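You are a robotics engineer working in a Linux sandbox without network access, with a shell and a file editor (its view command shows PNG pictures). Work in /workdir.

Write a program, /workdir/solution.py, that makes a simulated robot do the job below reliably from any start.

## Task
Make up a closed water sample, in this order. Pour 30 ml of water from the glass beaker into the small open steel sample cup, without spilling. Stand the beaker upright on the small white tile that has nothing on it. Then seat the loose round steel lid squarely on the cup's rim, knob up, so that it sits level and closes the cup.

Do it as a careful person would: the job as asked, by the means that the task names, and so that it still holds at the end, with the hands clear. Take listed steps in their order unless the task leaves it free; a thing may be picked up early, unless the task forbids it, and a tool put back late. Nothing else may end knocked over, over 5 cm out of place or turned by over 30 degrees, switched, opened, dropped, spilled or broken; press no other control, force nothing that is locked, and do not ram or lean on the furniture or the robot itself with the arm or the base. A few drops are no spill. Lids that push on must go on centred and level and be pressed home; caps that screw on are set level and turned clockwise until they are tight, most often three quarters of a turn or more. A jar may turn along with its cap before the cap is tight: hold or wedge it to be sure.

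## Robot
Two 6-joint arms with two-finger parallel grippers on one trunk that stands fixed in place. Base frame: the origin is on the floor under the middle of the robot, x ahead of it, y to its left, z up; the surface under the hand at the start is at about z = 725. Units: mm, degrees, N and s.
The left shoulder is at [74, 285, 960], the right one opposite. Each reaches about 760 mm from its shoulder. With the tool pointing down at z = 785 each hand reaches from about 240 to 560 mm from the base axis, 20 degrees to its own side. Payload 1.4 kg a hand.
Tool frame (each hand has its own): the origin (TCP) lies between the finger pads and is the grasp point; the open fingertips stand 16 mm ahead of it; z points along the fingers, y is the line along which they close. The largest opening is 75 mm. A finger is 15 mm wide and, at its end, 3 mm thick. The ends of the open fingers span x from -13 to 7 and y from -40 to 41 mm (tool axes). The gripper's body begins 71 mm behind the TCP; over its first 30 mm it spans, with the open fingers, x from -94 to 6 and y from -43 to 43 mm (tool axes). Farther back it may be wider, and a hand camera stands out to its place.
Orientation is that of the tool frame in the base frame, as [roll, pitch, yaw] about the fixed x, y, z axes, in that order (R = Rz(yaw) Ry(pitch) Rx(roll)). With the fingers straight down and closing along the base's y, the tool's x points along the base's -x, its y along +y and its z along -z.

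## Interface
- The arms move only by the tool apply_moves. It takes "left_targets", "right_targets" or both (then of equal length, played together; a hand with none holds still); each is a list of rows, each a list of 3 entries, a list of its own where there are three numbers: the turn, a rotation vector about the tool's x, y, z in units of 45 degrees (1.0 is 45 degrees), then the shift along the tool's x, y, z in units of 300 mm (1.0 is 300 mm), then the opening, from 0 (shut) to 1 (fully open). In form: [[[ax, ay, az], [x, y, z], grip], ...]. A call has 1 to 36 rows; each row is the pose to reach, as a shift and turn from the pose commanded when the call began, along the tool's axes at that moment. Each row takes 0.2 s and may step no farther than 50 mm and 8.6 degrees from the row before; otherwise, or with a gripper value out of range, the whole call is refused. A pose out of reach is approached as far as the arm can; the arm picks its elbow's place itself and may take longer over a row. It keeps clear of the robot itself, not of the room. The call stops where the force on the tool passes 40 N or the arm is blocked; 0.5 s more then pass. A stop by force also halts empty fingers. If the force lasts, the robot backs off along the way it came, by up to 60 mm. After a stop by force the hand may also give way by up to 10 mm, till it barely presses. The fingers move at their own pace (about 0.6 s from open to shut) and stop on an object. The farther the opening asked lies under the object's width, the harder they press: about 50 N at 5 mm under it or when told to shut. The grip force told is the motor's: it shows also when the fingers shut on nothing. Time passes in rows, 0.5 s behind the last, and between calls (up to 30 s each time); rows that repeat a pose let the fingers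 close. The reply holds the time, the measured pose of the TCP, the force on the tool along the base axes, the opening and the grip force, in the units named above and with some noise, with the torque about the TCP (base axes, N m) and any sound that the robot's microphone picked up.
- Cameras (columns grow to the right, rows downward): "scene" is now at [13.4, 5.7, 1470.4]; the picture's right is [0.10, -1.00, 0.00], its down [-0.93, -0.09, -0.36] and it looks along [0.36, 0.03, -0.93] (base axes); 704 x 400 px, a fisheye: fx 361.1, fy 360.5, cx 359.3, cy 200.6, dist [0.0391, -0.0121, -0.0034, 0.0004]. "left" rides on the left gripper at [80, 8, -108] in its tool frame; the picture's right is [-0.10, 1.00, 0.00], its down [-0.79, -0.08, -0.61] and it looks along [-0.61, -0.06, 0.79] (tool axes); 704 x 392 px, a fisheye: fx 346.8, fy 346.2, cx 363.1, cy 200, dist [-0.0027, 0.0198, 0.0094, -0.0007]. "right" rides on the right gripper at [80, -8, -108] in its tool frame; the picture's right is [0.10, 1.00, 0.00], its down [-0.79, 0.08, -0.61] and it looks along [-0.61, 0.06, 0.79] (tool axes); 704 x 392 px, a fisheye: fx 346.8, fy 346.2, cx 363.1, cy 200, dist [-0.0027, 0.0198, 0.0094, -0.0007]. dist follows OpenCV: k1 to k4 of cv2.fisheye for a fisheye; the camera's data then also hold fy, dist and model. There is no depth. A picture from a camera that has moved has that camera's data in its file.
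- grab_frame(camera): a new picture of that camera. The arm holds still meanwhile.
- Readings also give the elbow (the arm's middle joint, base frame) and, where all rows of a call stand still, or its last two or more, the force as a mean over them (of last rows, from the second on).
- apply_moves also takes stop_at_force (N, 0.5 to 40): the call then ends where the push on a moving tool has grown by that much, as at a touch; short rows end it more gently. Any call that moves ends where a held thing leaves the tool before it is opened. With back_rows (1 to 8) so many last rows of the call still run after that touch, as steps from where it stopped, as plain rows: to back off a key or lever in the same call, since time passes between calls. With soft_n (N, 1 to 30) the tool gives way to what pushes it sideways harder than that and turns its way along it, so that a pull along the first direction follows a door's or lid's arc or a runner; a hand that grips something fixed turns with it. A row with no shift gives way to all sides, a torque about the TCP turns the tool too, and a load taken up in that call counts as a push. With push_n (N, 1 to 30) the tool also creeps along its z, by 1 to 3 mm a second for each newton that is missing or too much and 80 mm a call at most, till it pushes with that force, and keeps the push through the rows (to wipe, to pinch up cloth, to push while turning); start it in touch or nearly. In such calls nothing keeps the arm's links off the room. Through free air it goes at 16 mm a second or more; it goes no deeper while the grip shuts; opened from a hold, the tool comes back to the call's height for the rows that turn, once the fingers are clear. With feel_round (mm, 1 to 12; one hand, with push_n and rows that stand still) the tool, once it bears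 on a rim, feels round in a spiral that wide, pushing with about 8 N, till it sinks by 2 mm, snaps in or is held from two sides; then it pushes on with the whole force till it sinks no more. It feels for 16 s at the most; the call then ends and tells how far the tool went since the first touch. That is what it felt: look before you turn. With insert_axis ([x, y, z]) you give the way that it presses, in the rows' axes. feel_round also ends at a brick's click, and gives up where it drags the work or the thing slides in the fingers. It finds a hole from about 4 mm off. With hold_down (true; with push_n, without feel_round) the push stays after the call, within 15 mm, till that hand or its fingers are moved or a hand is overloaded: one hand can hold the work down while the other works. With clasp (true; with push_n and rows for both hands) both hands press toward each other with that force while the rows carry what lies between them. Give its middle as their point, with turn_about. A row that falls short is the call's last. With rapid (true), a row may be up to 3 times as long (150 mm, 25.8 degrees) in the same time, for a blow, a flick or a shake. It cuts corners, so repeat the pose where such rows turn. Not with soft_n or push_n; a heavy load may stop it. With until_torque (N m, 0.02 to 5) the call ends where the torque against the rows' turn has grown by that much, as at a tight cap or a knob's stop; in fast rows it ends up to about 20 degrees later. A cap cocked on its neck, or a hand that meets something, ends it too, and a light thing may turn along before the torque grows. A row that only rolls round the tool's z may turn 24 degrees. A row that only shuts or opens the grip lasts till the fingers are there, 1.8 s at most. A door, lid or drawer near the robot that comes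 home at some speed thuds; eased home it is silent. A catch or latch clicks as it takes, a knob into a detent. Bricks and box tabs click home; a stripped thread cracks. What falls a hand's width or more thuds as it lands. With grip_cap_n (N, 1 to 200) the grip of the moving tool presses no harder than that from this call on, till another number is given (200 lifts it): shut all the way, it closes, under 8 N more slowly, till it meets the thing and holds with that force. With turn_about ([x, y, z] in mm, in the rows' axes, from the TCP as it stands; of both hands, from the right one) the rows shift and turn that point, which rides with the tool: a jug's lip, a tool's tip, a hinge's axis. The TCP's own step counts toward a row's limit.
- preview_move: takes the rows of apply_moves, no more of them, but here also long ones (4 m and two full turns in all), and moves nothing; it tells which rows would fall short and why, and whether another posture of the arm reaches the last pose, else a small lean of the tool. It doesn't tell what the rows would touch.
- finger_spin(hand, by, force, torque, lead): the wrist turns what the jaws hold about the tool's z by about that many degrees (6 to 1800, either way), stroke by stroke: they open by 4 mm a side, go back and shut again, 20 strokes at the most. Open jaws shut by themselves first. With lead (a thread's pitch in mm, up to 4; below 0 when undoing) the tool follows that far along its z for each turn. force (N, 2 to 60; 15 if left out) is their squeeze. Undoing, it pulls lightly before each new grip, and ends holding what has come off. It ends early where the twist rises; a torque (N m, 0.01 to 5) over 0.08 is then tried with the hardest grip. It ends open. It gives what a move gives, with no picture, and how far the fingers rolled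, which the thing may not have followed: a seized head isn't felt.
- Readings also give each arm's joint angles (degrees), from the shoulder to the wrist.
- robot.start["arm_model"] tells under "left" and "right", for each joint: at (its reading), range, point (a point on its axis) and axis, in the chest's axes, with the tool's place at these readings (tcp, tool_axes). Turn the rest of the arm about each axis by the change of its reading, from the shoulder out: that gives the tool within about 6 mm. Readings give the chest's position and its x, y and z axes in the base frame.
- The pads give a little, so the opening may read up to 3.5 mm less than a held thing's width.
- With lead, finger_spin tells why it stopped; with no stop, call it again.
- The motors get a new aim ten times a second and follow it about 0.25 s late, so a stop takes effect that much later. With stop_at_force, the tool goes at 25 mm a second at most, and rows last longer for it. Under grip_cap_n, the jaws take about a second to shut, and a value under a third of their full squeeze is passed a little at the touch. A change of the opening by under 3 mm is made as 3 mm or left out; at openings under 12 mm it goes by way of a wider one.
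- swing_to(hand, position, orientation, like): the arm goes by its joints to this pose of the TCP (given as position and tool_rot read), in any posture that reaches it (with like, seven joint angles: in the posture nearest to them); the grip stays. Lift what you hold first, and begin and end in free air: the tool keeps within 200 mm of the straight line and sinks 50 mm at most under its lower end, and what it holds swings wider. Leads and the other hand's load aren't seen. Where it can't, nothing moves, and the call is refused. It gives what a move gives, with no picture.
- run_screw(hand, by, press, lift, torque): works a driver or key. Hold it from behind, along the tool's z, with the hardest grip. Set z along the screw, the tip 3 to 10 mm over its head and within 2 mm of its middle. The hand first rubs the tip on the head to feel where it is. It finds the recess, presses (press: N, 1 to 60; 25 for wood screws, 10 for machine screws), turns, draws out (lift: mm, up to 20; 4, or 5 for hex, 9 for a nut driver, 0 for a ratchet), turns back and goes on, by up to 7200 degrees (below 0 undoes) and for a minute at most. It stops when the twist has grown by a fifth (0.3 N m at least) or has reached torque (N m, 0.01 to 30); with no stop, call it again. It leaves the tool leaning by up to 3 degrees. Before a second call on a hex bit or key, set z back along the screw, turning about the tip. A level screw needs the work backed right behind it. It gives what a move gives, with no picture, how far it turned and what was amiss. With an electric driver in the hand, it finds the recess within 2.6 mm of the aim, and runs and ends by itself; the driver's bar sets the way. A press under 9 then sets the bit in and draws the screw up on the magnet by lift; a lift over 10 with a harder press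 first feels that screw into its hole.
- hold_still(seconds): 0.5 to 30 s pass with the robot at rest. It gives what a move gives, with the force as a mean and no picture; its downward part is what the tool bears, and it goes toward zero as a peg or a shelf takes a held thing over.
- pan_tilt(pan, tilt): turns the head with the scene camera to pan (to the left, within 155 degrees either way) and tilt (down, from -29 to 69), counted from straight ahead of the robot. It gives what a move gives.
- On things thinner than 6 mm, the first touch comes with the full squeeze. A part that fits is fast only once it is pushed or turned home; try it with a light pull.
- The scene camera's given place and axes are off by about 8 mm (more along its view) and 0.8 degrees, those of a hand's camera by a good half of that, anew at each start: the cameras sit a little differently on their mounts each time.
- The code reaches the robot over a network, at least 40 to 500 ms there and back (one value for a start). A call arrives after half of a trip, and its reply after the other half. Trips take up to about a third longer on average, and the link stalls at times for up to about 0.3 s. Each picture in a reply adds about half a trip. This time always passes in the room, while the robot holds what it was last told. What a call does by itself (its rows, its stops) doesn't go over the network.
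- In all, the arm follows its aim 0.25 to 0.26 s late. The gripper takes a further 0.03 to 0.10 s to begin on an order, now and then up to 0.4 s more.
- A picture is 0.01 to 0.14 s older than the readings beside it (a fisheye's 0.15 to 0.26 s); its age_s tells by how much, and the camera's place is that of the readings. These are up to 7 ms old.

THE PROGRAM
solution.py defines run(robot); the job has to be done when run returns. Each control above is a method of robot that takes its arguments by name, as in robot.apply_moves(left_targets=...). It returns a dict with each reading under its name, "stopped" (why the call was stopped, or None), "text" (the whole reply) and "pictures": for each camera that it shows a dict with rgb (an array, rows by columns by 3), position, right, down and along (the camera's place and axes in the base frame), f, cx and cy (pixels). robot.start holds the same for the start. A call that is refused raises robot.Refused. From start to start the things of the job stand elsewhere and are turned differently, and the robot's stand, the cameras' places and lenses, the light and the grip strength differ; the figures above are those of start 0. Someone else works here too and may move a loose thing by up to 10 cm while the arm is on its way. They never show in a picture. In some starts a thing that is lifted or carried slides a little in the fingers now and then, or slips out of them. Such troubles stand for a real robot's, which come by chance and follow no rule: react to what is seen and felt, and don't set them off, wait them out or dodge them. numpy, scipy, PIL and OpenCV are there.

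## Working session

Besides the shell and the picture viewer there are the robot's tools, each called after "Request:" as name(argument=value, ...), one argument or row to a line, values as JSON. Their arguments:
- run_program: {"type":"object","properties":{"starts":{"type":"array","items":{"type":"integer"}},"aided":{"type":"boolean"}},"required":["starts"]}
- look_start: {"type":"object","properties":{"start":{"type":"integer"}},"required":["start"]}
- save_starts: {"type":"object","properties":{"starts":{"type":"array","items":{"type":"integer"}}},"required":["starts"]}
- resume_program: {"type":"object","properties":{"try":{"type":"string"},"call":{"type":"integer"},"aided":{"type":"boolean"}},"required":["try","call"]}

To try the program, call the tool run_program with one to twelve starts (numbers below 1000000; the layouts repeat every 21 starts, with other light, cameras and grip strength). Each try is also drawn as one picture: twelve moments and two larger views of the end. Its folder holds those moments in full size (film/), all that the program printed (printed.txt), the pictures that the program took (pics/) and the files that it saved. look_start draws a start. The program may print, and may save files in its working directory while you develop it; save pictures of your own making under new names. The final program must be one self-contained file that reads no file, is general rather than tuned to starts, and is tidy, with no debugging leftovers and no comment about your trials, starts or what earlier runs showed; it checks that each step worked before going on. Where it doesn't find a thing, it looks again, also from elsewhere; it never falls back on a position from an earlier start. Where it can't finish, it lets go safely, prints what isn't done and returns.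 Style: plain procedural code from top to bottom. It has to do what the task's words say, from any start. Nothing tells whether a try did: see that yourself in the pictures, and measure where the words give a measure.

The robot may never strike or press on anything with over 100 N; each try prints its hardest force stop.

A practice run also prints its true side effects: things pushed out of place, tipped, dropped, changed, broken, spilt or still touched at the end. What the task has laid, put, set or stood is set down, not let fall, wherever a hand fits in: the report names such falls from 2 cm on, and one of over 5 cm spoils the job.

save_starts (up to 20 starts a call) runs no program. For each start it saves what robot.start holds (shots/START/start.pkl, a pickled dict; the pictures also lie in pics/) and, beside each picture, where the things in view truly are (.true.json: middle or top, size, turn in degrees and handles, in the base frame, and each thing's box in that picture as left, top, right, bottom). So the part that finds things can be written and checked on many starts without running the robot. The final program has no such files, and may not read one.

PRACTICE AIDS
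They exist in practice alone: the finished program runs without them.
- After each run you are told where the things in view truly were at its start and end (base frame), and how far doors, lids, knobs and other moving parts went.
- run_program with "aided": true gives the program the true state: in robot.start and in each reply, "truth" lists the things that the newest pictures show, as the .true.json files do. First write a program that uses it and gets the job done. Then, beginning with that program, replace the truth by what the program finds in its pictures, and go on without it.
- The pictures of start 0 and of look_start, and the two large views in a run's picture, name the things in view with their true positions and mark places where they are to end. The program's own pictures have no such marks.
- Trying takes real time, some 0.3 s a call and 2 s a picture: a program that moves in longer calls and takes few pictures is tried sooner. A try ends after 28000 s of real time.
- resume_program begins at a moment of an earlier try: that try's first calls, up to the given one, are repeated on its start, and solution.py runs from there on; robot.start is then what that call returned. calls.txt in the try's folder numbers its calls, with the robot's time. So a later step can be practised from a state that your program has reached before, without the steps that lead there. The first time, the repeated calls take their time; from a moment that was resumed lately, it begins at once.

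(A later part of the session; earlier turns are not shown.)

```bash
cd /workdir; d=$(ls -d runs/* | tail -1); echo $d; grep -v '^   move' $d/notes.txt | grep -v 'follow cup' | cut -c1-330
```

```text
runs/018_start3
#0 call 4 t=6.2 right calibrate | beaker=[397,41,772]/0/139 cup=[332,-82,746]/0/178 tile=[530,-112,728]/0/175 lid=[451,-265,737]/0/60
mount right [-0.  -1.2 -2. ] 0.87
#1 call 8 t=11.5 left calibrate | 
mount left [ 6.5 -1.7 -2.5] 0.76
#2 call 10 t=13.9 scene survey | 
survey beaker [397.5  42.5 820. ] 0.54
survey cup [332.5 -80.  766. ] 0.93
survey lid [ 452.5 -262.5  728.5] 0.99
survey tile [ 530. -108.  731.] 1.95
#3 call 12 t=18.4 scene survey | 
survey beaker [395.   42.5 820. ] 0.57
#4 call 14 t=21.4 scene survey | 
survey beaker [395.   47.5 820. ] 0.56
#5 call 17 t=27.1 left look_down | 
find beaker [395.5  52.1 816.2] [ 1.  -0.4  0. ] 0.64
#6 call 18 t=27.1 left take_beaker | 
spout -48.0 sum -48.0 margin 0.057
  follow beaker [395.6  52.2 816.4] [ 0.4 -0.3  0. ] 0.59
#7 call 21 t=31.2 left take_beaker | 
spout 6.0 sum 6.0 margin 0.175
  follow beaker [396.2  51.5 812.2] [-0.2  1.4  0. ] 0.57
#8 call 24 t=35.4 left take_beaker | 
spout 16.0 sum -2.0 margin 0.211
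  follow beaker [395.7  52.4 814.1] [ 3.3 -0.1  0. ] 0.43
grasp -51.4 35 spout -44.0
#9 call 29 t=40.6 left take_beaker | 
  follow beaker [398.3  50.2 808.8] [1.2 1.4 0. ] 0.53
#10 call 32 t=44.8 left take_beaker | 
  follow beaker [403.5  40.9 800.6] [1.8 1.4 0. ] 0.41
#11 call 37 t=49.8 left take_beaker | 
  follow beaker [405.   36.1 802.7] [6.  3.6 0. ] 0.38
#12 call 42 t=54.5 left take_beaker | 
  follow beaker [405.7  38.5 806.2] [5.  4.7 0. ] 0.39
#13 call 50 t=65.3 left check_hold | beaker=[397,39,857]/0/139
  follow beaker [402.7  41.4 894.3] [1.7 1.7 0. ] 0.42
hold [-34.7  -0.4 -29.5] [ 2.1 -1.3 -5.7] [-0.3 -4.6 -0. ] 68.0
way -43.3 -118 side -35.0
#14 call 58 t=79.0 right watch | beaker=[357,-31,869]/2/108
find cup [338.5 -78.1 760.5] [ 0.5 -4.7  0. ] 0.86
#15 call 59 t=79.0 left check_hold | 
  follow beaker [362.5 -29.2 908.3] [ 2.3 -0.1  0. ] 0.45
hold [-37.3  -0.5 -27.6] [-2.5 -0.1  1.9] [ 0.4  2.4 -0. ] 68.0
#16 call 61 t=85.7 right sight | beaker=[369,-13,837]/34/113
  sight [357.8 -29.6 876.4] tilt 34.6 error [ 2.9 -1.8 -5.3] [ 2.  -1.8 -0.5] 0.53
spout 8.0 sum 4.0 margin 0.319
#17 call 63 t=89.9 right sight | beaker=[370,-26,809]/42/117
  sight [356.6 -48.1 845.2] tilt 42.8 error [ 1.6 -0.4 -4.6] [ 1.8 -2.  -0.8] 0.51
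spout 8.0 sum 6.0 margin 0.261
#18 call 65 t=92.4 right sight | beaker=[364,-32,798]/47/119
  sight [350.4 -56.5 831.8] tilt 47.0 error [ 0.9 -0.2 -4.3] [ 2.4 -2.5 -1.2] 0.52
   water 22.9 ml score 0.05
TILT 48 poured 0.0 lip off [ 0.3 -0.4 -0.4]
#19 call 67 t=94.2 right sight | beaker=[365,-32,799]/49/120
  sight [351.5 -58.3 831.6] tilt 49.0 error [ 0.9 -0.4 -4. ] [ 2.7 -2.7 -1.4] 0.53
   water 22.4 ml score 0.05
TILT 49.5 poured 0.0 lip off [ 1.6 -1.6  0.9]
#20 call 69 t=96.1 right sight | beaker=[364,-32,798]/51/121
  sight [349.2 -58.3 828.8] tilt 50.8 error [ 0.8 -0.2 -3.5] [ 2.9 -3.  -1.6] 0.51
   water 22.7 ml score 0.08
TILT 51.0 poured 0.0 lip off [-0.3 -0.9 -0.7]
#21 call 71 t=97.8 right sight | beaker=[364,-31,798]/53/121
  sight [349.  -58.2 827.5] tilt 52.2 error [ 0.8 -0.6 -3.3] [ 3.  -3.1 -1.7] 0.51
   water 22.4 ml score 0.03
TILT 52.5 poured 0.0 lip off [-0.1 -0.2 -1.1]
#22 call 73 t=99.6 right sight | beaker=[365,-30,799]/55/123
  sight [349.3 -57.9 827.5] tilt 54.3 error [ 1.1 -0.5 -3. ] [ 2.8 -3.  -1.9] 0.43
   water 22.9 ml score 0.05
TILT 54.0 poured 0.0 lip off [ 0.5  0.7 -0.2]
#23 call 75 t=101.3 right sight | beaker=[365,-30,798]/56/123
  sight [349.1 -58.6 826.6] tilt 55.7 error [ 1.1 -0.5 -3. ] [ 2.6 -2.9 -2. ] 0.44
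   water 22.9 ml score 0.09
TILT 55.5 poured 0.0 lip off [ 0.6  0.6 -0.1]
#24 call 77 t=103.0 right sight | beaker=[365,-31,799]/57/123
  sight [348.8 -60.2 826.5] tilt 57.0 error [ 0.7 -0.6 -3.2] [ 2.5 -2.9 -2.2] 0.44
   water 22.4 ml score 0.08
TILT 57.0 poured 0.0 lip off [ 0.7 -0.2  0.8]
#25 call 79 t=104.6 right sight | beaker=[363,-32,797]/58/124
  sight [346.8 -61.4 824.4] tilt 58.0 error [ 1.1  0.2 -3.6] [ 2.8 -3.1 -2.2] 0.44
   water 20.8 ml score 0.06
TILT 58.5 poured 0.0 lip off [-1.  -0.8 -0.3]
#26 call 81 t=106.2 right sight | beaker=[364,-31,798]/60/126
  sight [347.4 -62.  824.5] tilt 59.6 error [ 1.   0.2 -4.1] [ 3.3 -3.2 -2.2] 0.48
   water 22.7 ml score 0.06
TILT 60.0 poured 0.0 lip off [-0.  -0.7  0.9]
#27 call 83 t=107.9 right sight | beaker=[364,-30,797]/62/127
  sight [347.5 -61.4 822.3] tilt 61.3 error [ 0.7 -0.  -3.4] [ 3.3 -3.2 -2.5] 0.47
   water 24.0 ml score 0.08
TILT 61.5 poured 0.0 lip off [ 0.4  0.6 -0.8]
#28 call 85 t=109.4 right sight | beaker=[365,-32,799]/64/128
  sight [347.5 -63.9 822. ] tilt 63.0 error [ 0.6  0.6 -2.5] [ 3.2 -3.3 -2.8] 0.42
   water 26.1 ml score 0.03
TILT 63.0 poured 0.0 lip off [ 0.8 -1.3 -0.7]
#29 call 87 t=111.2 right sight | beaker=[364,-32,800]/65/128
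  sight [346.5 -64.4 822.9] tilt 63.6 error [ 0.6  0.5 -2.4] [ 3.6 -3.5 -2.8] 0.43
   water 23.4 ml score 0.04
TILT 64.5 poured 0.0 lip off [ 0.2 -1.   0.7]
#30 call 89 t=113.0 right sight | beaker=[363,-30,801]/67/130
  sight [345.5 -63.5 821.7] tilt 66.4 error [ 0.6  0.9 -2.1] [ 3.5 -3.3 -3.1] 0.41
   water 24.2 ml score 0.06
TILT 66.0 poured 0.0 lip off [-0.4  0.6  0. ]
#31 call 91 t=114.6 right sight | beaker=[364,-31,799]/68/131
  sight [346.4 -65.6 819.1] tilt 68.0 error [ 0.4  1.6 -1.7] [ 3.  -3.1 -3.4] 0.46
   water 22.7 ml score 0.23
TILT 67.5 poured 0.0 lip off [ 0.9 -0.8 -2. ]
#32 call 93 t=116.2 right sight | beaker=[364,-30,802]/70/131
  sight [345.7 -64.9 820. ] tilt 69.1 error [ 0.5  1.1 -1. ] [ 3.1 -3.2 -3.5] 0.46
   water 7.9 ml score 0.76
TILT 69.0 poured 7.9 lip off [ 0.5  0.6 -0.6]
#33 call 95 t=117.8 right sight | beaker=[363,-31,802]/70/131
  sight [344.4 -65.7 820.3] tilt 69.4 error [ 0.7  1.4 -1.1] [ 3.  -3.1 -3.5] 0.44
   water 8.7 ml score 0.88
TILT 69.4 poured 8.7 lip off [-0.6 -0.  -0.1]
#34 call 97 t=119.4 right sight | beaker=[363,-32,803]/71/132
  sight [345.  -67.4 821. ] tilt 70.5 error [ 0.7  1.6 -1.1] [ 3.  -3.  -3.6] 0.41
   water 14.2 ml score 0.61
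TILT 70.7 poured 14.2 lip off [ 0.3 -1.   0.9]
#35 call 99 t=120.8 right sight | beaker=[362,-31,803]/72/133
  sight [344.  -66.8 820.5] tilt 71.3 error [ 0.5  2.4 -1.1] [ 2.9 -3.  -3.7] 0.40
   water 18.2 ml score 0.75
TILT 71.0 poured 18.2 lip off [-0.7 -0.3  0.5]
#36 call 101 t=122.3 right sight | beaker=[363,-31,803]/71/132
  sight [344.2 -67.3 820.3] tilt 71.1 error [ 0.9  1.8 -0.8] [ 3.  -3.1 -3.8] 0.40
   water 21.9 ml score 0.60
TILT 71.2 poured 21.9 lip off [-0.3 -0.6  0.2]
#37 call 103 t=123.8 right sight | beaker=[363,-31,803]/72/133
  sight [344.7 -66.5 819.6] tilt 71.5 error [ 0.6  1.9 -0.9] [ 3.  -3.  -3.8] 0.43
   water 24.2 ml score 0.81
TILT 71.4 poured 24.2 lip off [ 0.2  0.3 -0.5]
#38 call 105 t=125.3 right sight | beaker=[363,-30,803]/72/133
  sight [344.7 -66.4 819.9] tilt 71.7 error [ 0.5  1.8 -1.1] [ 3.2 -3.1 -3.8] 0.40
   water 25.6 ml score 0.87
TILT 71.6 poured 25.6 lip off [ 0.3  0.5 -0.2]
#39 call 107 t=126.7 right sight | beaker=[363,-31,803]/72/133
  sight [344.5 -66.5 819.5] tilt 71.5 error [ 0.7  1.3 -0.9] [ 3.4 -3.2 -3.8] 0.40
   water 25.6 ml score 0.89
TILT 71.8 poured 25.6 lip off [ 0.1  0.4 -0.5]
#40 call 109 t=128.1 right sight | beaker=[363,-32,804]/73/133
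  sight [344.6 -67.1 820.8] tilt 71.8 error [ 0.7  1.  -1. ] [ 3.6 -3.3 -3.7] 0.42
   water 27.1 ml score 0.78
TILT 72.2 poured 27.1 lip off [0.3 0.  0.8]
#41 call 111 t=129.5 right sight | beaker=[363,-31,804]/73/134
  sight [344.5 -67.4 819.8] tilt 72.7 error [0.6 1.3 0.2] [ 3.2 -3.1 -4.1] 0.42
   water 30.0 ml score 0.90
TILT 72.4 poured 30.0 lip off [ 0.2 -0.2 -0.2]
#42 call 114 t=135.0 right sight | beaker=[365,-25,802]/63/125
  sight [346.2 -55.5 827.1] tilt 62.3 error [ 3.2  1.6 -3.5] [ 3.1 -3.3 -2.7] 0.43
   water 32.9 ml score 0.84
RESULT 32.9
#43 call 116 t=141.8 right sight | beaker=[365,-27,863]/5/105
  sight [361.6 -18.3 909.2] tilt 6.6 error [ 7.1 -7.4 -7.3] [5.4 2.7 0.5] 0.56
   water 32.9 ml score 0.71
#44 call 117 t=141.8 left check_hold | beaker=[365,-27,862]/5/105
  follow beaker [367.1 -25.5 901.4] [ 3.7 -4.6  0. ] 0.46
hold [-36.8  -2.1 -27.6] [ 0.5 -1.6  0.1] [ 0.8 -0.3  0. ] 68.0
#45 call 123 t=152.2 right watch | 
find tile [ 532.5 -113.4  734.5] [-1.8 -3.2  0. ] 0.61
#46 call 127 t=158.1 right sight | beaker=[517,-110,837]/5/150
  follow tile [ 533.  -113.2  734. ] [-1.8 -3.2  0. ] 0.48
  sight [ 512.8 -107.9  884.4] tilt 5.1 error [ 7.8 -0.9 -8.7] [4.3 2.6 0. ] 0.44
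   spot off [-8.1  0.8  8.4]
#47 call 130 t=162.0 right sight | beaker=[521,-110,800]/1/150
  follow tile [ 533.1 -113.2  733.9] [-1.8 -3.2  0. ] 0.45
  sight [ 520.5 -111.5  847.8] tilt 0.5 error [ 8.2  0.8 -7.6] [ 4.3  2.3 -0. ] 0.45
   spot off [-0.4 -2.9 -0.2]
#48 call 134 t=165.4 right sight | beaker=[521,-105,784]/1/150
  follow tile [ 531.5 -113.5  735.1] [-1.8 -3.2  0. ] 0.42
  sight [ 519.6 -107.6  832.3] tilt 0.7 error [ 8.5  1.4 -7.9] [4.1 2.8 0. ] 0.47
   spot off [-1.2  1.  -2.7]
press [ 5.3 -4.3 -6.9] [-5.0, 3.0, 2.6] None , tilt: [-24.9, 55.1]
#49 call 136 t=169.1 right sight | beaker=[526,-110,779]/1/150
  follow tile [ 532.5 -113.2  734.2] [-1.8 -3.2  0. ] 0.46
  sight [ 523.7 -111.   827.4] tilt 1.2 error [ 8.7  1.3 -9.8] [3.8 2.2 0.1] 0.47
#50 call 140 t=180.4 right stand_beaker | beaker=[527,-110,778]/0/150
  follow tile [ 532.2 -113.3  734.4] [-1.8 -3.2  0. ] 0.52
  follow beaker [ 525.9 -111.3  826.5] [ 0.7 -1.   0. ] 0.60
#51 call 144 t=184.8 right look_down | 
find lid [ 458.5 -261.4  734.6] [-1.5 -3.9  0. ] 0.83
#52 call 150 t=190.7 right take_lid | lid=[523,-257,737]/0/74
  follow lid [ 472.9 -263.6  731. ] [-4.2 -5.8  0. ] 0.14
TROUBLE the lid isn't where it was
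#53 call 154 t=198.9 right calibrate | 
mount right [-0.6 -0.2  0.9] 0.85
#54 call 158 t=204.4 left calibrate | 
mount left [-0.2  0.   0. ] 0.77
#55 call 160 t=206.6 scene survey | 
survey cup [332.5 -80.  766. ] 0.90
survey lid [ 525.  -255.   728.5] 1.01
#56 call 164 t=213.7 right look_down | 
find lid [ 530.1 -253.2  734.7] [-1.5 -4.2  0. ] 0.84
#57 call 170 t=219.6 right take_lid | 
  follow lid [ 528.5 -254.9  737.1] [-2.1 -4.1  0. ] 0.84
#58 call 174 t=223.8 right take_lid | 
  follow lid [ 527.  -254.3  736. ] [-2.1 -4.1  0. ] 0.81
#59 call 177 t=226.3 right take_lid | 
  follow lid [ 526.2 -254.   736.1] [-2.3 -4.1  0. ] 0.83
#60 call 184 t=236.2 right check_hold | lid=[523,-258,837]/1/71
  follow lid [ 526.9 -255.   837.4] [-2.  -3.4  0. ] 0.66
hold [ 7.2  0.2 27.5] [ 1.  -0.   2.6] [ 0.3  0.4 -0. ] 9.8
#61 call 188 t=241.8 right check_hold | lid=[331,-95,844]/4/105
  follow lid [332.9 -79.4 844.1] [ 0.2 -0.4  0. ] 0.72
hold [ 7.3 -0.1 28. ] [ 0.1 -0.3  0.5] [ 0.2  0.  -0. ] 9.8
#62 call 189 t=241.8 right close_cup | 
find cup [338.1 -65.5 775.7] [ 1.  -3.6  0. ] 0.77
#63 call 192 t=246.9 right close_cup | lid=[334,-83,814]/0/105
  follow lid [335.8 -66.2 814.9] [ 1.1 -3.8  0. ] 0.72
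#64 call 196 t=250.4 right close_cup | lid=[331,-84,793]/1/105
  follow lid [333.2 -67.5 793.7] [ 0.9 -3.3  0. ] 0.69
#65 call 199 t=253.4 right close_cup | lid=[332,-82,784]/1/105
press [-2.4  6.3 -6.9] [-2.7, -5.4, 8.3] None , tilt: [-0.1, 61.9]
#66 call 201 t=271.7 right close_cup | cup=[334,-80,747]/3/176 lid=[334,-78,777]/3/104
#67 call 204 t=276.7 right close_cup | cup=[334,-81,746]/0/175 lid=[333,-82,776]/0/99
  follow lid [335.2 -61.9 779.3] [ 1.8 -3.9  0. ] 0.83
SEAT lean 0.6 off [0.7 4.3 3.2]
```

```bash
cd /workdir; ls; wc -l prog.py wrap.py solution.py; cat prog.py
```

```text
__pycache__
crops.py
data.py
dev.py
draw.py
exp_head.py
kin.py
mont.py
pics
plan1.py
prog.py
runs
see.py
sheet.py
shots
solution.py
start0
t1.py
t2.py
t3.py
t4.py
t5.py
t_bk.py
t_bk2.py
t_clear.py
t_clear2.py
t_det.py
t_feas.py
t_feas2.py
t_feas_base.py
t_fing.py
t_fing2.py
t_fing3.py
t_geo.py
t_lev.py
t_rad.py
t_rad2.py
t_rad3.py
t_sp.py
t_sp2.py
t_sur.py
t_sur2.py
t_sur3.py
tools_list.py
view
vis.py
wrap.py
  919 prog.py
   33 wrap.py
   33 solution.py
  985 total
"""Pour 30 ml from the beaker into the cup, stand the beaker on the empty tile, put the lid on the cup.

The left hand works the beaker while the right hand's camera watches; the right hand then moves the lid.
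The arms' readings are a few degrees off, so every fine move is steered by outlines fitted to pictures.
Lengths are in mm, angles in degrees, volumes in ml.
"""
import cv2
import numpy as np
from scipy.spatial.transform import Rotation

UP = np.array([0.0, 0.0, 1.0])
LEVEL = np.eye(3)
ROUND = np.arange(0, 360, 7.5)

SAMPLE = 30.0
BENCH = 725.0
BEAKER_R, BEAKER_H, SPOUT = 34.2, 95.0, 3.3
CUP_R, CUP_IN, CUP_H, CUP_FLOOR = 31.2, 25.9, 41.0, 1.0
LID_R, LID_H, KNOB_R, KNOB_H = 32.55, 3.5, 6.0, 15.5
TILE_HALF, TILE_H = np.array([105.0, 68.0]), 6.0
ML_PER_MM, ML_PER_DEGREE = np.pi * CUP_IN ** 2 / 1000, 4.3

PARK = dict(left=[250.0, 430.0, 1000.0], right=[250.0, -430.0, 1000.0])
SHOULDER = dict(left=np.array([60.0, 300.0, 0.0]), right=np.array([60.0, -300.0, 0.0]))
LENS = dict(left=np.array([80.0, 8.0, -108.0]), right=np.array([80.0, -8.0, -108.0]))
FINGER = np.array([[[6.2, 37.5, 15.5], [-4.8, 37.5, 15.5]], [[-8.8, 37.5, 11.6], [-26.8, 37.5, -12.0]],
                   [[8.2, 39.4, 12.2], [8.2, 43.0, -7.8]], [[8.2, 43.8, -12.8], [8.2, 53.2, -35.8]]])

HELD = dict(left="beaker", right="lid")
HELD_WIDTH = dict(left=(63, 74), right=(6, 15))
SURE = dict(beaker=0.68, cup=0.82, lid=0.9, tile=1.25)

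STATE, ARM, PLACE, YAW = {}, {}, {}, {}


class Trouble(Exception):
    """A step did not work out."""


def note(*a): pass  #DEV


# ---------------------------------------------------------------- geometry

def turn(degrees):
    return Rotation.from_rotvec(np.array(degrees, float), degrees=True).as_matrix()


def turn_of(R):
    return Rotation.from_matrix(R).as_rotvec(degrees=True)


def norm(v):
    return np.linalg.norm(v)


def unit(v):
    return v / (np.linalg.norm(v, axis=-1, keepdims=True) + 1e-12)


def heading(angle):
    a = np.radians(angle)
    return np.stack([np.cos(a), np.sin(a), 0 * a], -1)


def azimuth(v):
    return np.degrees(np.arctan2(v[1], v[0]))


def wrap(angle):
    return (angle + 180) % 360 - 180


def between(a, b):
    """The least rotation that takes direction a to direction b."""
    axis = np.cross(a, b)
    return turn(unit(axis) * np.degrees(np.arctan2(norm(axis), a @ b)))


def pointing(toward, pitch):
    """Tool orientation with the fingers toward that azimuth and that far below the horizontal."""
    return Rotation.from_euler("xyz", [180, 90 - pitch, 180 + toward], degrees=True).as_matrix()


def at_height(point, height):
    return np.array([point[0], point[1], BENCH + height])


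def grid(*spans):
    axes = [np.linspace(-half, half, 2 * int(np.ceil(half / step)) + 1) for half, step in spans]
    return np.stack(np.meshgrid(*axes, indexing="ij"), -1).reshape(-1, len(spans))


# ---------------------------------------------------------------- outlines
# A shape gives curves (points, tangents, kind of edge) for a thing at centre, turned by R.
# The centre of beaker, cup and lid is that of the rim; the beaker's x axis points to its spout.

def ring(centre, R, radius, angles=ROUND):
    points = centre + (np.reshape(radius, (-1, 1)) * heading(angles)) @ R.T
    return points, unit(np.gradient(points, axis=0))


def segment(a, b, n):
    return np.linspace(a, b, n), np.tile(unit(b - a), (n, 1))


def rim_radius(angle):
    return BEAKER_R + SPOUT * np.maximum(0, 1 - np.abs(wrap(angle)) / 18)


def rim_shape(cam, centre, R, angles=ROUND):
    return [(*ring(centre, R, rim_radius(angles), angles), "dark")]


def beaker_shape(cam, centre, R):
    eye = (cam["at"] - centre) @ R
    half = np.degrees(np.arccos(min(BEAKER_R / norm(eye[:2]), 0.9)))
    front = azimuth(eye) + np.linspace(-half, half, 24)
    sides = ring(centre, R, BEAKER_R, front)[0][[0, -1]]
    return [*rim_shape(cam, centre, R), (*ring(centre - 92.5 * R[:, 2], R, BEAKER_R, front), "step"),
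            *[(*segment(p - 8 * R[:, 2], p - 88 * R[:, 2], 20), "step") for p in sides]]


def cup_shape(cam, centre, R):
    return [(*ring(centre, R, radius), "step") for radius in (CUP_R, CUP_IN)]


def lid_shape(cam, centre, R):
    knob = centre + KNOB_H * R[:, 2]
    return [(*ring(centre, R, LID_R), "step"),
            (*ring(knob, between(UP, unit(cam["at"] - knob)), KNOB_R, ROUND[::4]), "step")]


def tile_shape(cam, centre, R):
    corners = [centre + R[:, :2] @ (TILE_HALF * s) for s in ((1, 1), (-1, 1), (-1, -1), (1, -1))]
    return [(*segment(0.95 * a + 0.05 * b, 0.05 * a + 0.95 * b, 14), "step")
            for a, b in zip(corners, corners[1:] + corners[:1])]


def finger_shape(cam, centre, R):
    return [(*segment(*(centre + (edge * [1, side, 1]) @ R.T), 12), "step") for side in (-1, 1) for edge in FINGER]


SHAPE = dict(beaker=beaker_shape, cup=cup_shape, lid=lid_shape, tile=tile_shape)
HEIGHT = dict(beaker=BEAKER_H, cup=CUP_H, lid=LID_H, tile=TILE_H)


# ---------------------------------------------------------------- pictures

def camera(picture):
    """The camera's data, with maps of how clearly and which way steps and dark lines run in its picture."""
    rgb = picture["rgb"].astype(np.float32)
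    log = cv2.GaussianBlur(np.log(rgb + 15), (0, 0), 0.8)
    gy, gx = np.gradient(log, axis=(0, 1))
    size = (gx * gx + gy * gy).sum(-1)
    step = np.dstack([(gx * gx - gy * gy).sum(-1), 2 * (gx * gy).sum(-1)]) / (size + 12 * np.median(size))[..., None]
    xy, xx = np.gradient(gx.mean(-1))
    yy = np.gradient(gy.mean(-1), axis=0)
    bend = np.hypot(xx - yy, 2 * xy)
    dark = np.dstack([xx - yy, 2 * xy]) / np.hypot(bend, 6 * np.median(bend))[..., None]
    axes = np.array([picture["right"], picture["down"], picture["along"]]).T
    return dict(soft=cv2.GaussianBlur(rgb, (0, 0), 0.6), step=step, dark=dark, light=log.mean(-1),
                blue=log[..., 2] - log[..., 0], free=np.pad(np.ones_like(size[4:-4, 4:-4]), 4),
                rgb=rgb,  #DEV
                at=np.array(picture["position"], float), R=Rotation.from_matrix(axes).as_matrix(),
                dist=[float(k) for k in picture["dist"]], **{k: float(picture[k]) for k in ("f", "fy", "cx", "cy")})


def masked(cam, outline):
    """The camera with the part of its picture that a thing with this outline hides left out."""
    hidden = cv2.fillPoly(np.zeros_like(cam["free"]), [np.int32(np.round(project(cam, outline)))], 1)
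    free = cam["free"] * (1 - cv2.dilate(hidden, np.ones((5, 5))))
    return dict(cam, free=free, step=cam["step"] * free[..., None])


def pixel(cam, x, y, z):
    """Column and row of points given along the fisheye camera's own axes."""
    r = np.sqrt(x * x + y * y) + 1e-6
    t = np.arctan2(r, z)
    t2, k = t * t, cam["dist"]
    d = t * (1 + t2 * (k[0] + t2 * (k[1] + t2 * (k[2] + t2 * k[3])))) / r
    return x * d * cam["f"] + cam["cx"], y * d * cam["fy"] + cam["cy"]


def project(cam, points):
    return np.stack(pixel(cam, *np.moveaxis((points - cam["at"]) @ cam["R"], -1, 0)), -1)


def sample(image, uv):
    return cv2.remap(image, uv.astype(np.float32), None, cv2.INTER_LINEAR)


def across(cam, points, tangents):
    uv = project(cam, points)
    t = unit(project(cam, points + 0.1 * tangents) - uv)
    return uv, t, t[:, ::-1] * [1, -1]


def match(cam, curves, shifts=np.zeros((1, 3))):
    """How well the curves follow edges of the picture, for each shift of them."""
    parts = np.array_split(np.float32(shifts @ cam["R"]).T[..., None], len(shifts) // 500 + 1, axis=1)
    total = 0
    for points, tangents, kind in curves:
        n = across(cam, points, tangents)[2]
        way = np.float32([n[:, 0] ** 2 - n[:, 1] ** 2, 2 * n[:, 0] * n[:, 1]]).T.ravel()
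        q = np.float32((points - cam["at"]) @ cam["R"]).T[:, None]
        total += np.concatenate([cv2.remap(cam[kind], *pixel(cam, *(q + part)), cv2.INTER_LINEAR)
                                 .reshape(-1, len(way)) @ way for part in parts])
    return total / sum(len(curve[0]) for curve in curves)


def edges(cam, points, tangents, kind, reach):
    """The edge next to each point of a curve: its pixel, its normal and how clear it is."""
    uv, t, n = across(cam, points, tangents)
    s = np.arange(-reach - 2, reach + 2.01, 0.5)
    p = np.mean([sample(cam["soft"], uv[:, None] + s[:, None] * n[:, None] + k * t[:, None])
                 for k in (-1.2, 0, 1.2)], 0)
    if kind == "step":
        g = np.linalg.norm(p[:, 5:-3] - p[:, 3:-5] + 0.5 * (p[:, 6:-2] - p[:, 2:-6]), axis=-1)
    else:
        g = np.maximum((np.minimum(p[:, 8:], p[:, :-8]) - p[:, 4:-4]).sum(-1), 0)
    s, row = s[4:-4], np.arange(len(uv))
    clear = g ** 2 / (g ** 2 + 12.0 ** 2)
    peak = (g[:, 1:-1] >= g[:, :-2]) & (g[:, 1:-1] > g[:, 2:])
    i = 1 + (peak * (clear * g ** 0.3 * np.exp(-(s / reach) ** 2))[:, 1:-1]).argmax(1)
    a, b, c = g[row, i - 1], g[row, i], g[row, i + 1]
    offset = s[i] + np.clip(0.25 * (a - c) / np.minimum(a - 2 * b + c, -1e-6), -0.5, 0.5)
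    found = uv + offset[:, None] * n
    return found, n, clear[row, i] * peak.any(1) * sample(cam["free"], found[None])[0]


def fit(cam, shape, centre, R, shift=20, tilt=5, spin=0.01, reaches=(5, 4, 3, 2, 2)):
    """Draw a shape onto the edges near it; shift, tilt and spin say how unsure the given pose is.

    Returns the centre, the rotation and the share of the outline that lies on a clear edge.
    """
    def curves(x):
        return shape(cam, centre + x[:3], R @ turn(x[3:]))

    def misfit(x):
        return ((project(cam, np.concatenate([c[0] for c in curves(x)])) - found) * normal).sum(1)

    x, prior = np.zeros(6), 1 / np.array([shift, shift, shift, tilt, tilt, spin]) ** 2
    for reach in reaches:
        found, normal, clear = map(np.concatenate, zip(*[edges(cam, *c, reach) for c in curves(x)]))
        r = misfit(x)
        J = np.stack([(misfit(x + 0.1 * e) - r) / 0.1 for e in np.eye(6)], 1)
        d = np.zeros(6)
        for scale in reach / np.array([1, 2, 3, 3]):
            w = clear / (1 + ((r + J @ d) / scale) ** 2) ** 2
            d = -np.linalg.solve(J.T @ (w[:, None] * J) + np.diag(prior), J.T @ (w * r) + prior * x)
        x = x + d
    return centre + x[:3], R @ turn(x[3:]), float(np.mean(clear * np.exp(-((r + J @ d) / 0.9) ** 2)))


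def best(fits):
    return max(fits, key=lambda f: f[2])


def track(cam, shape, centre, R, span, lean=0, **unsure):
    """Find a shape again within span mm and lean degrees of where it is expected."""
    distance = norm(centre - cam["at"])
    shifts = grid((span, distance / 240), (span, distance / 240), (span, distance / 40))
    shifts = shifts @ between(UP, unit(cam["at"] - centre)).T
    starts = []
    for tilt in grid((lean, 5), (lean, 5), (0, 1)):
        score = match(cam, shape(cam, centre, R @ turn(tilt)), shifts)
        starts.append((centre + shifts[score.argmax()], R @ turn(tilt), score.max()))
    starts.sort(key=lambda s: -s[2])
    return best(fit(cam, shape, *s[:2], **unsure) for s in starts[:4])


def peaks(cam, shape, centre, blocks, shifts):
    """The best place for an upright shape in each block, best first."""
    found = []
    for block in centre + blocks:
        score = match(cam, shape(cam, block, LEVEL), shifts)
        found.append((block + shifts[score.argmax()], score.max()))
    return sorted(found, key=lambda f: -f[1])


def looks_like(cam, kind, centre):
    """A bonus for the signs beyond its outline that this is the thing: bench around it, and its shine inside."""
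    around = project(cam, ring(at_height(centre, 10), LEVEL, 70)[0])[None]
    heights = (10, 50, 90) if kind == "beaker" else (HEIGHT[kind],)
    inside = np.concatenate([ring(at_height(centre, h), LEVEL, np.resize([10, 15, 20], 48))[0] for h in heights])
    paler = sample(cam["light"], project(cam, inside)[None]) - np.median(sample(cam["light"], around))
    low, middle, spread = np.percentile(paler, 20), np.median(paler), paler.std()
    shine = dict(lid=low > 0.2, cup=low < 0.2 < spread, beaker=0.05 < middle < 0.4 and spread < 0.24)[kind]
    bench = np.median(sample(cam["blue"], around)) > 0.15 * np.percentile(cam["blue"], 90)
    return 0.1 * bench + 0.1 * shine + 0.1 * (bench and shine)


def find_tile(cam, centre, half, yaws):
    """The plainest white oblong of the tile's size within half (x, y) of centre: its place, turn and score."""
    mm = 4
    points = centre + grid((half[0] + 140, mm), (half[1] + 140, mm), (0, 1))
    points = points.reshape(len(np.unique(points[:, 0])), -1, 3)
    light, blue = (sample(cam[layer], project(cam, points)) for layer in ("light", "blue"))
    bench = blue > 0.5 * np.percentile(blue, 90)
    white = ~bench & (light > np.median(light[bench]) + 0.5)
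    plain = white & (np.hypot(*np.gradient(light)) < 0.06)
    offsets = grid((140, mm), (140, mm), (0, 1))
    found = []
    for yaw in yaws:
        out = (np.abs(offsets @ turn(yaw * UP))[:, :2] - TILE_HALF).max(1).reshape(71, 71)
        inner, border = out < -8, (out > 4) & (out < 20)
        score = (cv2.filter2D(np.float32(plain) - bench, -1, inner / inner.sum())
                 + cv2.filter2D(np.float32(bench) - white, -1, border / border.sum()))[35:-35, 35:-35]
        found.append((points[35:-35, 35:-35].reshape(-1, 3)[score.argmax()], turn(yaw * UP), score.max()))
    return best(found)


def find_spout(cam, centre, R):
    """R turned so that its x axis points to the beaker's spout, by the evidence of this and earlier pictures."""
    angles = np.arange(0, 360, 2.0)
    score = np.array([match(cam, rim_shape(cam, centre, R @ turn(a * UP), angles))[0] for a in angles])
    votes = STATE["spout votes"] + score - score.mean()
    note('spout', wrap(angles[score.argmax()]), 'sum', wrap(angles[votes.argmax()]), 'margin %.3f' % (votes.max() - votes[np.abs(wrap(angles - angles[votes.argmax()])) > 25].max()))  #DEV
    STATE["spout votes"] = np.roll(votes, -votes.argmax())
    return R @ turn(angles[votes.argmax()] * UP)


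def water_in_cup(cam, known):
    """The amount in the cup, read off the water's edge on the far wall at or above the known amount; or None."""
    depths = max(3.5, known / ML_PER_MM - 1.5) + np.arange(-1.25, 12, 0.25)
    around = heading(azimuth(PLACE["cup"] - cam["at"]) + np.linspace(-55, 55, 56))
    wall = at_height(PLACE["cup"], CUP_FLOOR) + CUP_IN * around + depths[:, None, None] * UP
    ray = cam["at"] - wall
    mouth = wall + ray * (PLACE["cup"][2] - wall[..., 2:]) / ray[..., 2:]
    visible = (np.linalg.norm(mouth - PLACE["cup"], axis=-1) < CUP_IN - 1.5)[:-10]
< truncated lines 384-644 >
...-- the beaker

def spout_side(hold):
    """The spout's azimuth, counted from the way the fingers point."""
    return -azimuth(hold[1].T[:, 2])


def grasp_pose(centre, R, toward, pitch, back=0, up=0):
    Q = between(UP, R[:, 2])
    return centre + Q @ ((up - 43) * UP - (back + 1) * heading(toward)), Q @ pointing(toward, pitch)


def pour_pose(way, tilt, clear=0):
    """The beaker's pose with its lip over the middle of the cup, as low as its wall allows; or drawn clear of that."""
    lip, toward = way
    R = turn(tilt * heading(toward + 90)) @ turn((toward - lip) * UP)
    above = np.interp(tilt, [0, 20, 40, 50, 60, 70, 90], [115, 100, 52, 38, 28, 22, 17])
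    place = PLACE["cup"] + (above + clear) * UP - (2 + clear) * heading(toward)
    return place - R @ (rim_radius(lip) * heading(lip)), R


def stand_pose(hold, spot, toward, gap):
    return spot + (BEAKER_H + gap) * UP, turn((toward + spout_side(hold)) * UP)


def lip_sides(spout):
    """Where the water may leave the rim, best first: at the spout or well away from it, clear of the lower finger."""
    sides = [side for side in (-35, -45, -25, -55) if abs(wrap(side - spout)) > 40] + [spout] * bool(-60 < spout < -15)
    return sorted(sides, key=lambda side: abs(side + 33))


def plan_pour(hold):
    """Choose the lip and an azimuth to pour toward that lets the right camera look into the cup."""
    spout = spout_side(hold)
    for side in lip_sides(spout):
        for toward in (-118, -128, -138, -105):
            way = wrap(side - spout), toward
            if reachable("left", [hand_for(hold, *pour_pose(way, *step)) for step in ((0, 25), (40, 25), (55, 0), (80, 0))]):
                return way
    return None


def plan_stand(hold):
    """Choose a spot well inside the tile that the arm reaches, and the azimuth to come from."""
    axes = turn(YAW["tile"] * UP)[:, :2]
    near = -np.sign(unit(PLACE["tile"] - SHOULDER["left"]) @ axes)
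    for part in (0.2, 0.6, 1.0):
        spot = PLACE["tile"] + axes @ (part * near * (TILE_HALF - BEAKER_R - 12))
        toward = radial("left", spot)
        poses = [stand_pose(hold, spot + 10 * heading(toward), toward, gap) for gap in (45, 0)]
        if reachable("left", [hand_for(hold, *p) for p in poses]):
            return spot, toward
    return None


def plan_grasp(centre, R):
    """Choose a grasp that keeps the fingers off the spout and allows both the pour and the way to the tile."""
    spout, straight = azimuth(R[:, 0]), radial("left", centre)
    choices = [c for c in straight + np.arange(-65, 41, 5) if abs(abs(wrap(spout - c)) - 90) > 28]
    choices.sort(key=lambda c: abs(c - straight + 10) + 3 * abs([*lip_sides(wrap(spout - c)), 0][0] + 33))
    centre, R = at_height(centre, BEAKER_H), turn(spout * UP)
    for pitch in (35, 32, 45, 56, 65):
        if not plan_stand(hold_of(grasp_pose(centre, R, straight, pitch), centre, R)):
            continue
        for toward in choices:
            poses = [grasp_pose(centre, R, toward, pitch, *offset) for offset in ((52, 55), (52, 0), (0, 0), (0, 90))]
            if reachable("left", poses) and plan_pour(hold_of(poses[2], centre, R)):
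                return toward, pitch
    raise Trouble("no grasp of the beaker is within reach")


def take_beaker():
    """Grasp the beaker from the side, steering by the left camera, and lift it."""
    centre, R = look_down("left", "beaker", (85, 75, 65, 55))
    STATE["spout votes"] = 0
    for side, pitches in ((None, None), (-30, (72, 62, 52)), (25, (72, 62, 52))):
        if pitches:
            hover("left", PLACE["beaker"], side, pitches)
        cam = look("left")
        centre, R, _ = track(cam, rim_shape, centre, R, 14, 4)
        R = find_spout(cam, centre, R)
        centre, R = follow(cam, "beaker", centre, R, 1)
    toward, pitch = plan_grasp(centre, R)
    note('grasp', toward, pitch, 'spout', azimuth(R[:, 0]))  #DEV
    for steeper, back, up, span, within in ((14, 52, 58, 18, 4), (0, 50, 12, 12, 2), (0, 40, 0, 6, 1), (0, 20, 0, 5, 1)):
        move("left", grasp_pose(centre, R, toward, pitch + steeper, back, up), step=15, tries=3, within=within)
        centre, R = follow(look("left"), "beaker", centre, R, span, 2.5, tilt=2)
    move("left", grasp_pose(centre, R, toward, pitch), step=6, tries=2)
    pick_up("left", centre, R, 85)


def steer(view, poses, **how):
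    """Move the held beaker through these true poses, allowing for the left arm's error as last seen."""
    shift, twist = view.get("error", (0, LEVEL))
    move("left", *[hand_for(ARM["left"]["hold"], centre + shift, twist @ R) for centre, R in poses], **how)


def sight(view, span, lean=0):
    """Fit the cup or tile and the held beaker in the right camera's picture, and learn the left arm's error.

    Returns the camera, levelled on the cup or tile, and the beaker's pose in that frame.
    """
    cam = look("right")
    view["seen"], _ = follow(cam, view["kind"], view["seen"], view["R"], 4, tilt=0.01)
    cam = levelled(cam, view["seen"], view["R"], PLACE[view["kind"]])
    shift, twist = view.get("error", (0, LEVEL))
    read, turned = carried("left")
    for span, lean in ((span, lean), (span + 12, 4)):
        centre, R, quality = track(cam, beaker_shape, read - shift, twist.T @ turned, span, lean, tilt=1 + lean)
        note('  sight', centre, 'tilt %.1f' % np.degrees(np.arccos(R[2, 2])), 'error', read - centre, turn_of(between(R[:, 2], turned[:, 2])), '%.2f' % quality)  #DEV
        if quality > 0.25 and gripping("left"):
            view["error"] = read - centre, between(R[:, 2], turned[:, 2])
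            return cam, centre, R
    raise Trouble("the beaker isn't where the fingers should hold it")


def trickle(view, way, tilt):
    """Tip the beaker little by little, slower as the cup fills, till the sample is about to be full."""
    step = 0
    while tilt < 86:
        steer(view, [pour_pose(way, tilt)], step=5)
        cam, centre, _ = sight(view, 4)
        before, seen = STATE["poured"], water_in_cup(cam, STATE["poured"])
        poured = STATE["poured"] = seen or before + ML_PER_DEGREE * step * (before > 0)
        note('TILT', tilt, 'poured', poured, 'lip off', centre - pour_pose(way, tilt)[0])  #DEV
        if poured + 1.2 * max(poured - before, 0) > SAMPLE:
            break
        step = np.clip(0.07 * (SAMPLE - poured) - 0.15 * (poured - before), 0.2, 1.5)
        tilt += step
    return tilt


def pour():
    if not ARM["left"]["hold"]:
        take_beaker()
    set_grip("right", 0)
    for _ in range(3):
        expected, way = PLACE["cup"], plan_pour(ARM["left"]["hold"])
        if not way:
            raise Trouble("the cup is out of reach for pouring")
        note('way', *way, 'side', way[0] + spout_side(ARM['left']['hold']))  #DEV
        steer({}, [pour_pose(way, 0, 25)], step=15, tries=1, within=5)
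        view = watch("cup", PLACE["cup"], way[1] + np.array([50, 38, 62, 25]), 230)
        if norm(PLACE["cup"] - expected) < 35:
            break
        park("right")
    check_hold("left")
    tilt = 48
    try:
        steer(view, [pour_pose(way, 20, 25), pour_pose(way, 38, 25)], step=15, tries=1, within=4)
        find_spout(*sight(view, 30, 4))
        steer(view, [pour_pose(way, 43, 8)], step=8, tries=2, within=2)
        find_spout(*sight(view, 8, 2.5))
        for _ in range(3):
            tilt = trickle(view, way, tilt) - 1.5
            steer(view, [pour_pose(way, tilt - 5, 3), pour_pose(way, tilt - 10, 8)], step=10)
            wait(2)
            STATE["poured"] = water_in_cup(sight(view, 8)[0], STATE["poured"]) or STATE["poured"]
            note('RESULT', STATE['poured'])  #DEV
            if STATE["poured"] > SAMPLE - 2:
                break
            steer(view, [pour_pose(way, tilt - 4)], step=5, tries=1, within=2)
            sight(view, 6)
    finally:
        steer(view, [pour_pose(way, t, 20) for t in (tilt - 12, 20, 0)], step=12)
    water_in_cup(sight(view, 12, 4)[0], STATE["poured"])  #DEV
    if STATE["poured"] < SAMPLE - 3:
        raise Trouble(f"the cup shows only {STATE['poured']:.0f} ml")


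def stand_beaker():
    if not ARM["left"]["hold"]:
        take_beaker()
    check_hold("left")
    set_grip("right", 0)
    p, T = pose("right")
    move("right", (p + 50 * UP - 50 * heading(radial("right", p) + 45), T))
    view = watch("tile", PLACE["tile"] + 30 * UP, radial("right", PLACE["tile"]) + np.array([195, 180, 210]), 330)
    plan = plan_stand(ARM["left"]["hold"])
    if not plan:
        raise Trouble("the tile is out of reach")
    for gap, span, lean, within in ((50, 25, 4, 4), (22, 8, 2.5, 2), (9, 5, 2.5, 2)):
        steer(view, [stand_pose(ARM["left"]["hold"], *plan, gap)], step=15, tries=2, within=within)
        _, centre, R = sight(view, span, lean)
        note('   spot off', centre - stand_pose(ARM["left"]["hold"], *plan, gap)[0])  #DEV
    for _ in range(3):
        press_down("left", 2.5, push_n=3)
        _, centre, R = sight(view, 6)
        if centre[2] < PLACE["tile"][2] + BEAKER_H + 7:
            break
    else:
        raise Trouble("the beaker doesn't come down on the tile")
    let_go("left", 14 * UP - 55 * heading(plan[1]))
    park("left")
    cam = look("right")
    view["seen"], _ = follow(cam, "tile", view["seen"], view["R"], 6, tilt=0.01)
    centre, R = follow(levelled(cam, view["seen"], view["R"], PLACE["tile"]), "beaker", centre, between(R[:, 2], UP) @ R, 12)
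    PLACE["beaker"] = centre
    if (np.abs((centre - PLACE["tile"]) @ turn(YAW["tile"] * UP))[:2] > TILE_HALF - BEAKER_R).any():
        raise Trouble("the beaker stands over the tile's edge")


# ---------------------------------------------------------------- the lid

def knob_pose(centre, R, toward, pitch, up=0):
    T = between(UP, R[:, 2]) @ pointing(toward, pitch)
    return centre + (KNOB_H + up) * R[:, 2] - T @ [0, 0, 11], T


def plan_knob(centre, pitches):
    """The pitch and azimuth with which the fingers reach a knob there, from above it down to it; or None."""
    for pitch in pitches:
        for toward in radial("right", centre) + np.array([0, 25, -25]):
            if reachable("right", [knob_pose(centre, LEVEL, toward, pitch, up) for up in (100, 40, -10)]):
                return toward, pitch
    return None


def take_lid():
    """Grasp the lid's knob, steering by the right camera, and lift it."""
    set_grip("right", 1)
    centre, R = look_down("right", "lid", (70, 60, 82))
    plan = plan_knob(centre, (pitch for pitch in (62, 70, 78, 54) if plan_knob(PLACE["cup"], [pitch])))
    if not plan:
        raise Trouble("the lid is out of reach")
    for up, span in ((32, 14), (12, 6), (2, 5)):
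        move("right", knob_pose(centre, R, *plan, up), step=10, tries=2)
        centre, R = follow(look("right"), "lid", centre, R, span, 2.5, tilt=2)
    move("right", knob_pose(centre, R, *plan), step=10, tries=2)
    STATE["knob pitch"] = plan[1]
    pick_up("right", centre, R, BENCH + 115 - centre[2])


def close_cup():
    if not ARM["right"]["hold"]:
        take_lid()
    cup = None
    for _ in range(3):
        expected, plan = PLACE["cup"], plan_knob(PLACE["cup"], [STATE["knob pitch"]])
        if not plan:
            raise Trouble("the cup is out of reach")
        spin = turn((plan[0] + spout_side(ARM["right"]["hold"])) * UP)
        move("right", hand_for(ARM["right"]["hold"], expected + 75 * UP, spin), step=20, tries=1, within=4)
        check_hold("right")
        cup = find(masked(look("right"), ring(*carried("right"), LID_R)[0]), "cup")
        if cup and norm(PLACE["cup"] - expected) < 30:
            break
    if not cup:
        raise Trouble("the right camera doesn't show the cup")
    cup, upright = cup
    upright = between(UP, upright[:, 2])
    for up in (40, 20):
        move("right", hand_for(ARM["right"]["hold"], cup + up * upright[:, 2], upright @ spin), step=10, tries=2, within=1.5)
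        cam = look("right")
        lid = follow(cam, "lid", *carried("right"), 6)
        ARM["right"]["hold"] = hold_of(pose("right"), *lid)
        cup, upright = follow(masked(cam, ring(*lid, LID_R)[0]), "cup", cup, upright, 6, tilt=0.5)
    move("right", hand_for(ARM["right"]["hold"], cup + 9 * upright[:, 2], upright @ spin), step=5, tries=1)
    look("right")  #DEV
    press_down("right", 0.6, push_n=4, feel_round=6)
    look("right")  #DEV
    let_go("right", 45 * UP)
    PLACE["lid"] = PLACE["cup"]
    lid, R = follow(look("right"), "lid", cup, upright, 12, 4)
    lean, off = norm(turn_of(between(upright[:, 2], R[:, 2]))), norm(((lid - cup) @ upright)[:2])
    note('SEAT lean', lean, 'off', (lid - cup) @ upright)  #DEV
    if lean > 1.8 or off > 10:
        raise Trouble(f"the lid leans by {lean:.0f} degrees and lies {off:.0f} mm from where the cup stood")


# ---------------------------------------------------------------- the job

def regroup(kinds):
    """Clear the hands away, with what they still hold, and look anew for those of the things that lie loose."""
    for hand in ("right", "left"):
        if not gripping(hand):
            let_go(hand, 30 * UP)
        park(hand)
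        if not ARM[hand]["hold"]:
            calibrate(hand)
    survey(*(kind for kind in kinds if all(kind != HELD[hand] or not ARM[hand]["hold"] for hand in ARM)))


def put_back(hand):
    """Set a held thing down where it was taken from."""
    p, T = ARM[hand]["origin"]
    park(hand)
    move(hand, (at_height(p, 145), T), (p + 15 * UP, T), step=12, tries=2, within=3)
    press_down(hand, 3, push_n=3)
    let_go(hand, 60 * UP)


def attempt(step, kinds, fresh):
    """Try a step of the job a few times, each time from a new look at the bench. Tells whether it worked."""
    for _ in range(4):
        try:
            if not fresh:
                regroup(kinds)
            step()
            return True
        except (Trouble, STATE["robot"].Refused) as trouble:
            print(f"{step.__name__}: {trouble}")
            note('TROUBLE', trouble)  #DEV
            fresh = False
    return False


def run(robot):
    STATE.update(robot=robot, reply=robot.start, poured=0)
    for hand in PARK:
        ARM[hand] = {"aim": pose(hand)[1], "grip": 1, "hold": None, "mount": np.zeros(3), "mount quality": 0}
    steps = [("pour the sample", pour, ("beaker", "cup", "lid", "tile")),
             ("stand the beaker on the tile", stand_beaker, ("beaker", "tile")),
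             ("seat the lid on the cup", close_cup, ("cup", "lid"))]
    done = 0
    while done < len(steps) and attempt(*steps[done][1:], fresh=done > 0):
        done += 1
    for hand in ("right", "left"):
        try:
            if ARM[hand]["hold"] and gripping(hand):
                put_back(hand)
            park(hand)
        except (Trouble, robot.Refused) as trouble:
            print(f"clearing the {hand} hand: {trouble}")
    if done < len(steps):
        print("Not done: " + "; ".join(step[0] for step in steps[done:]))
    else:
        print(f"Done: {STATE['poured']:.0f} ml in the closed cup, the beaker on the tile.")
```

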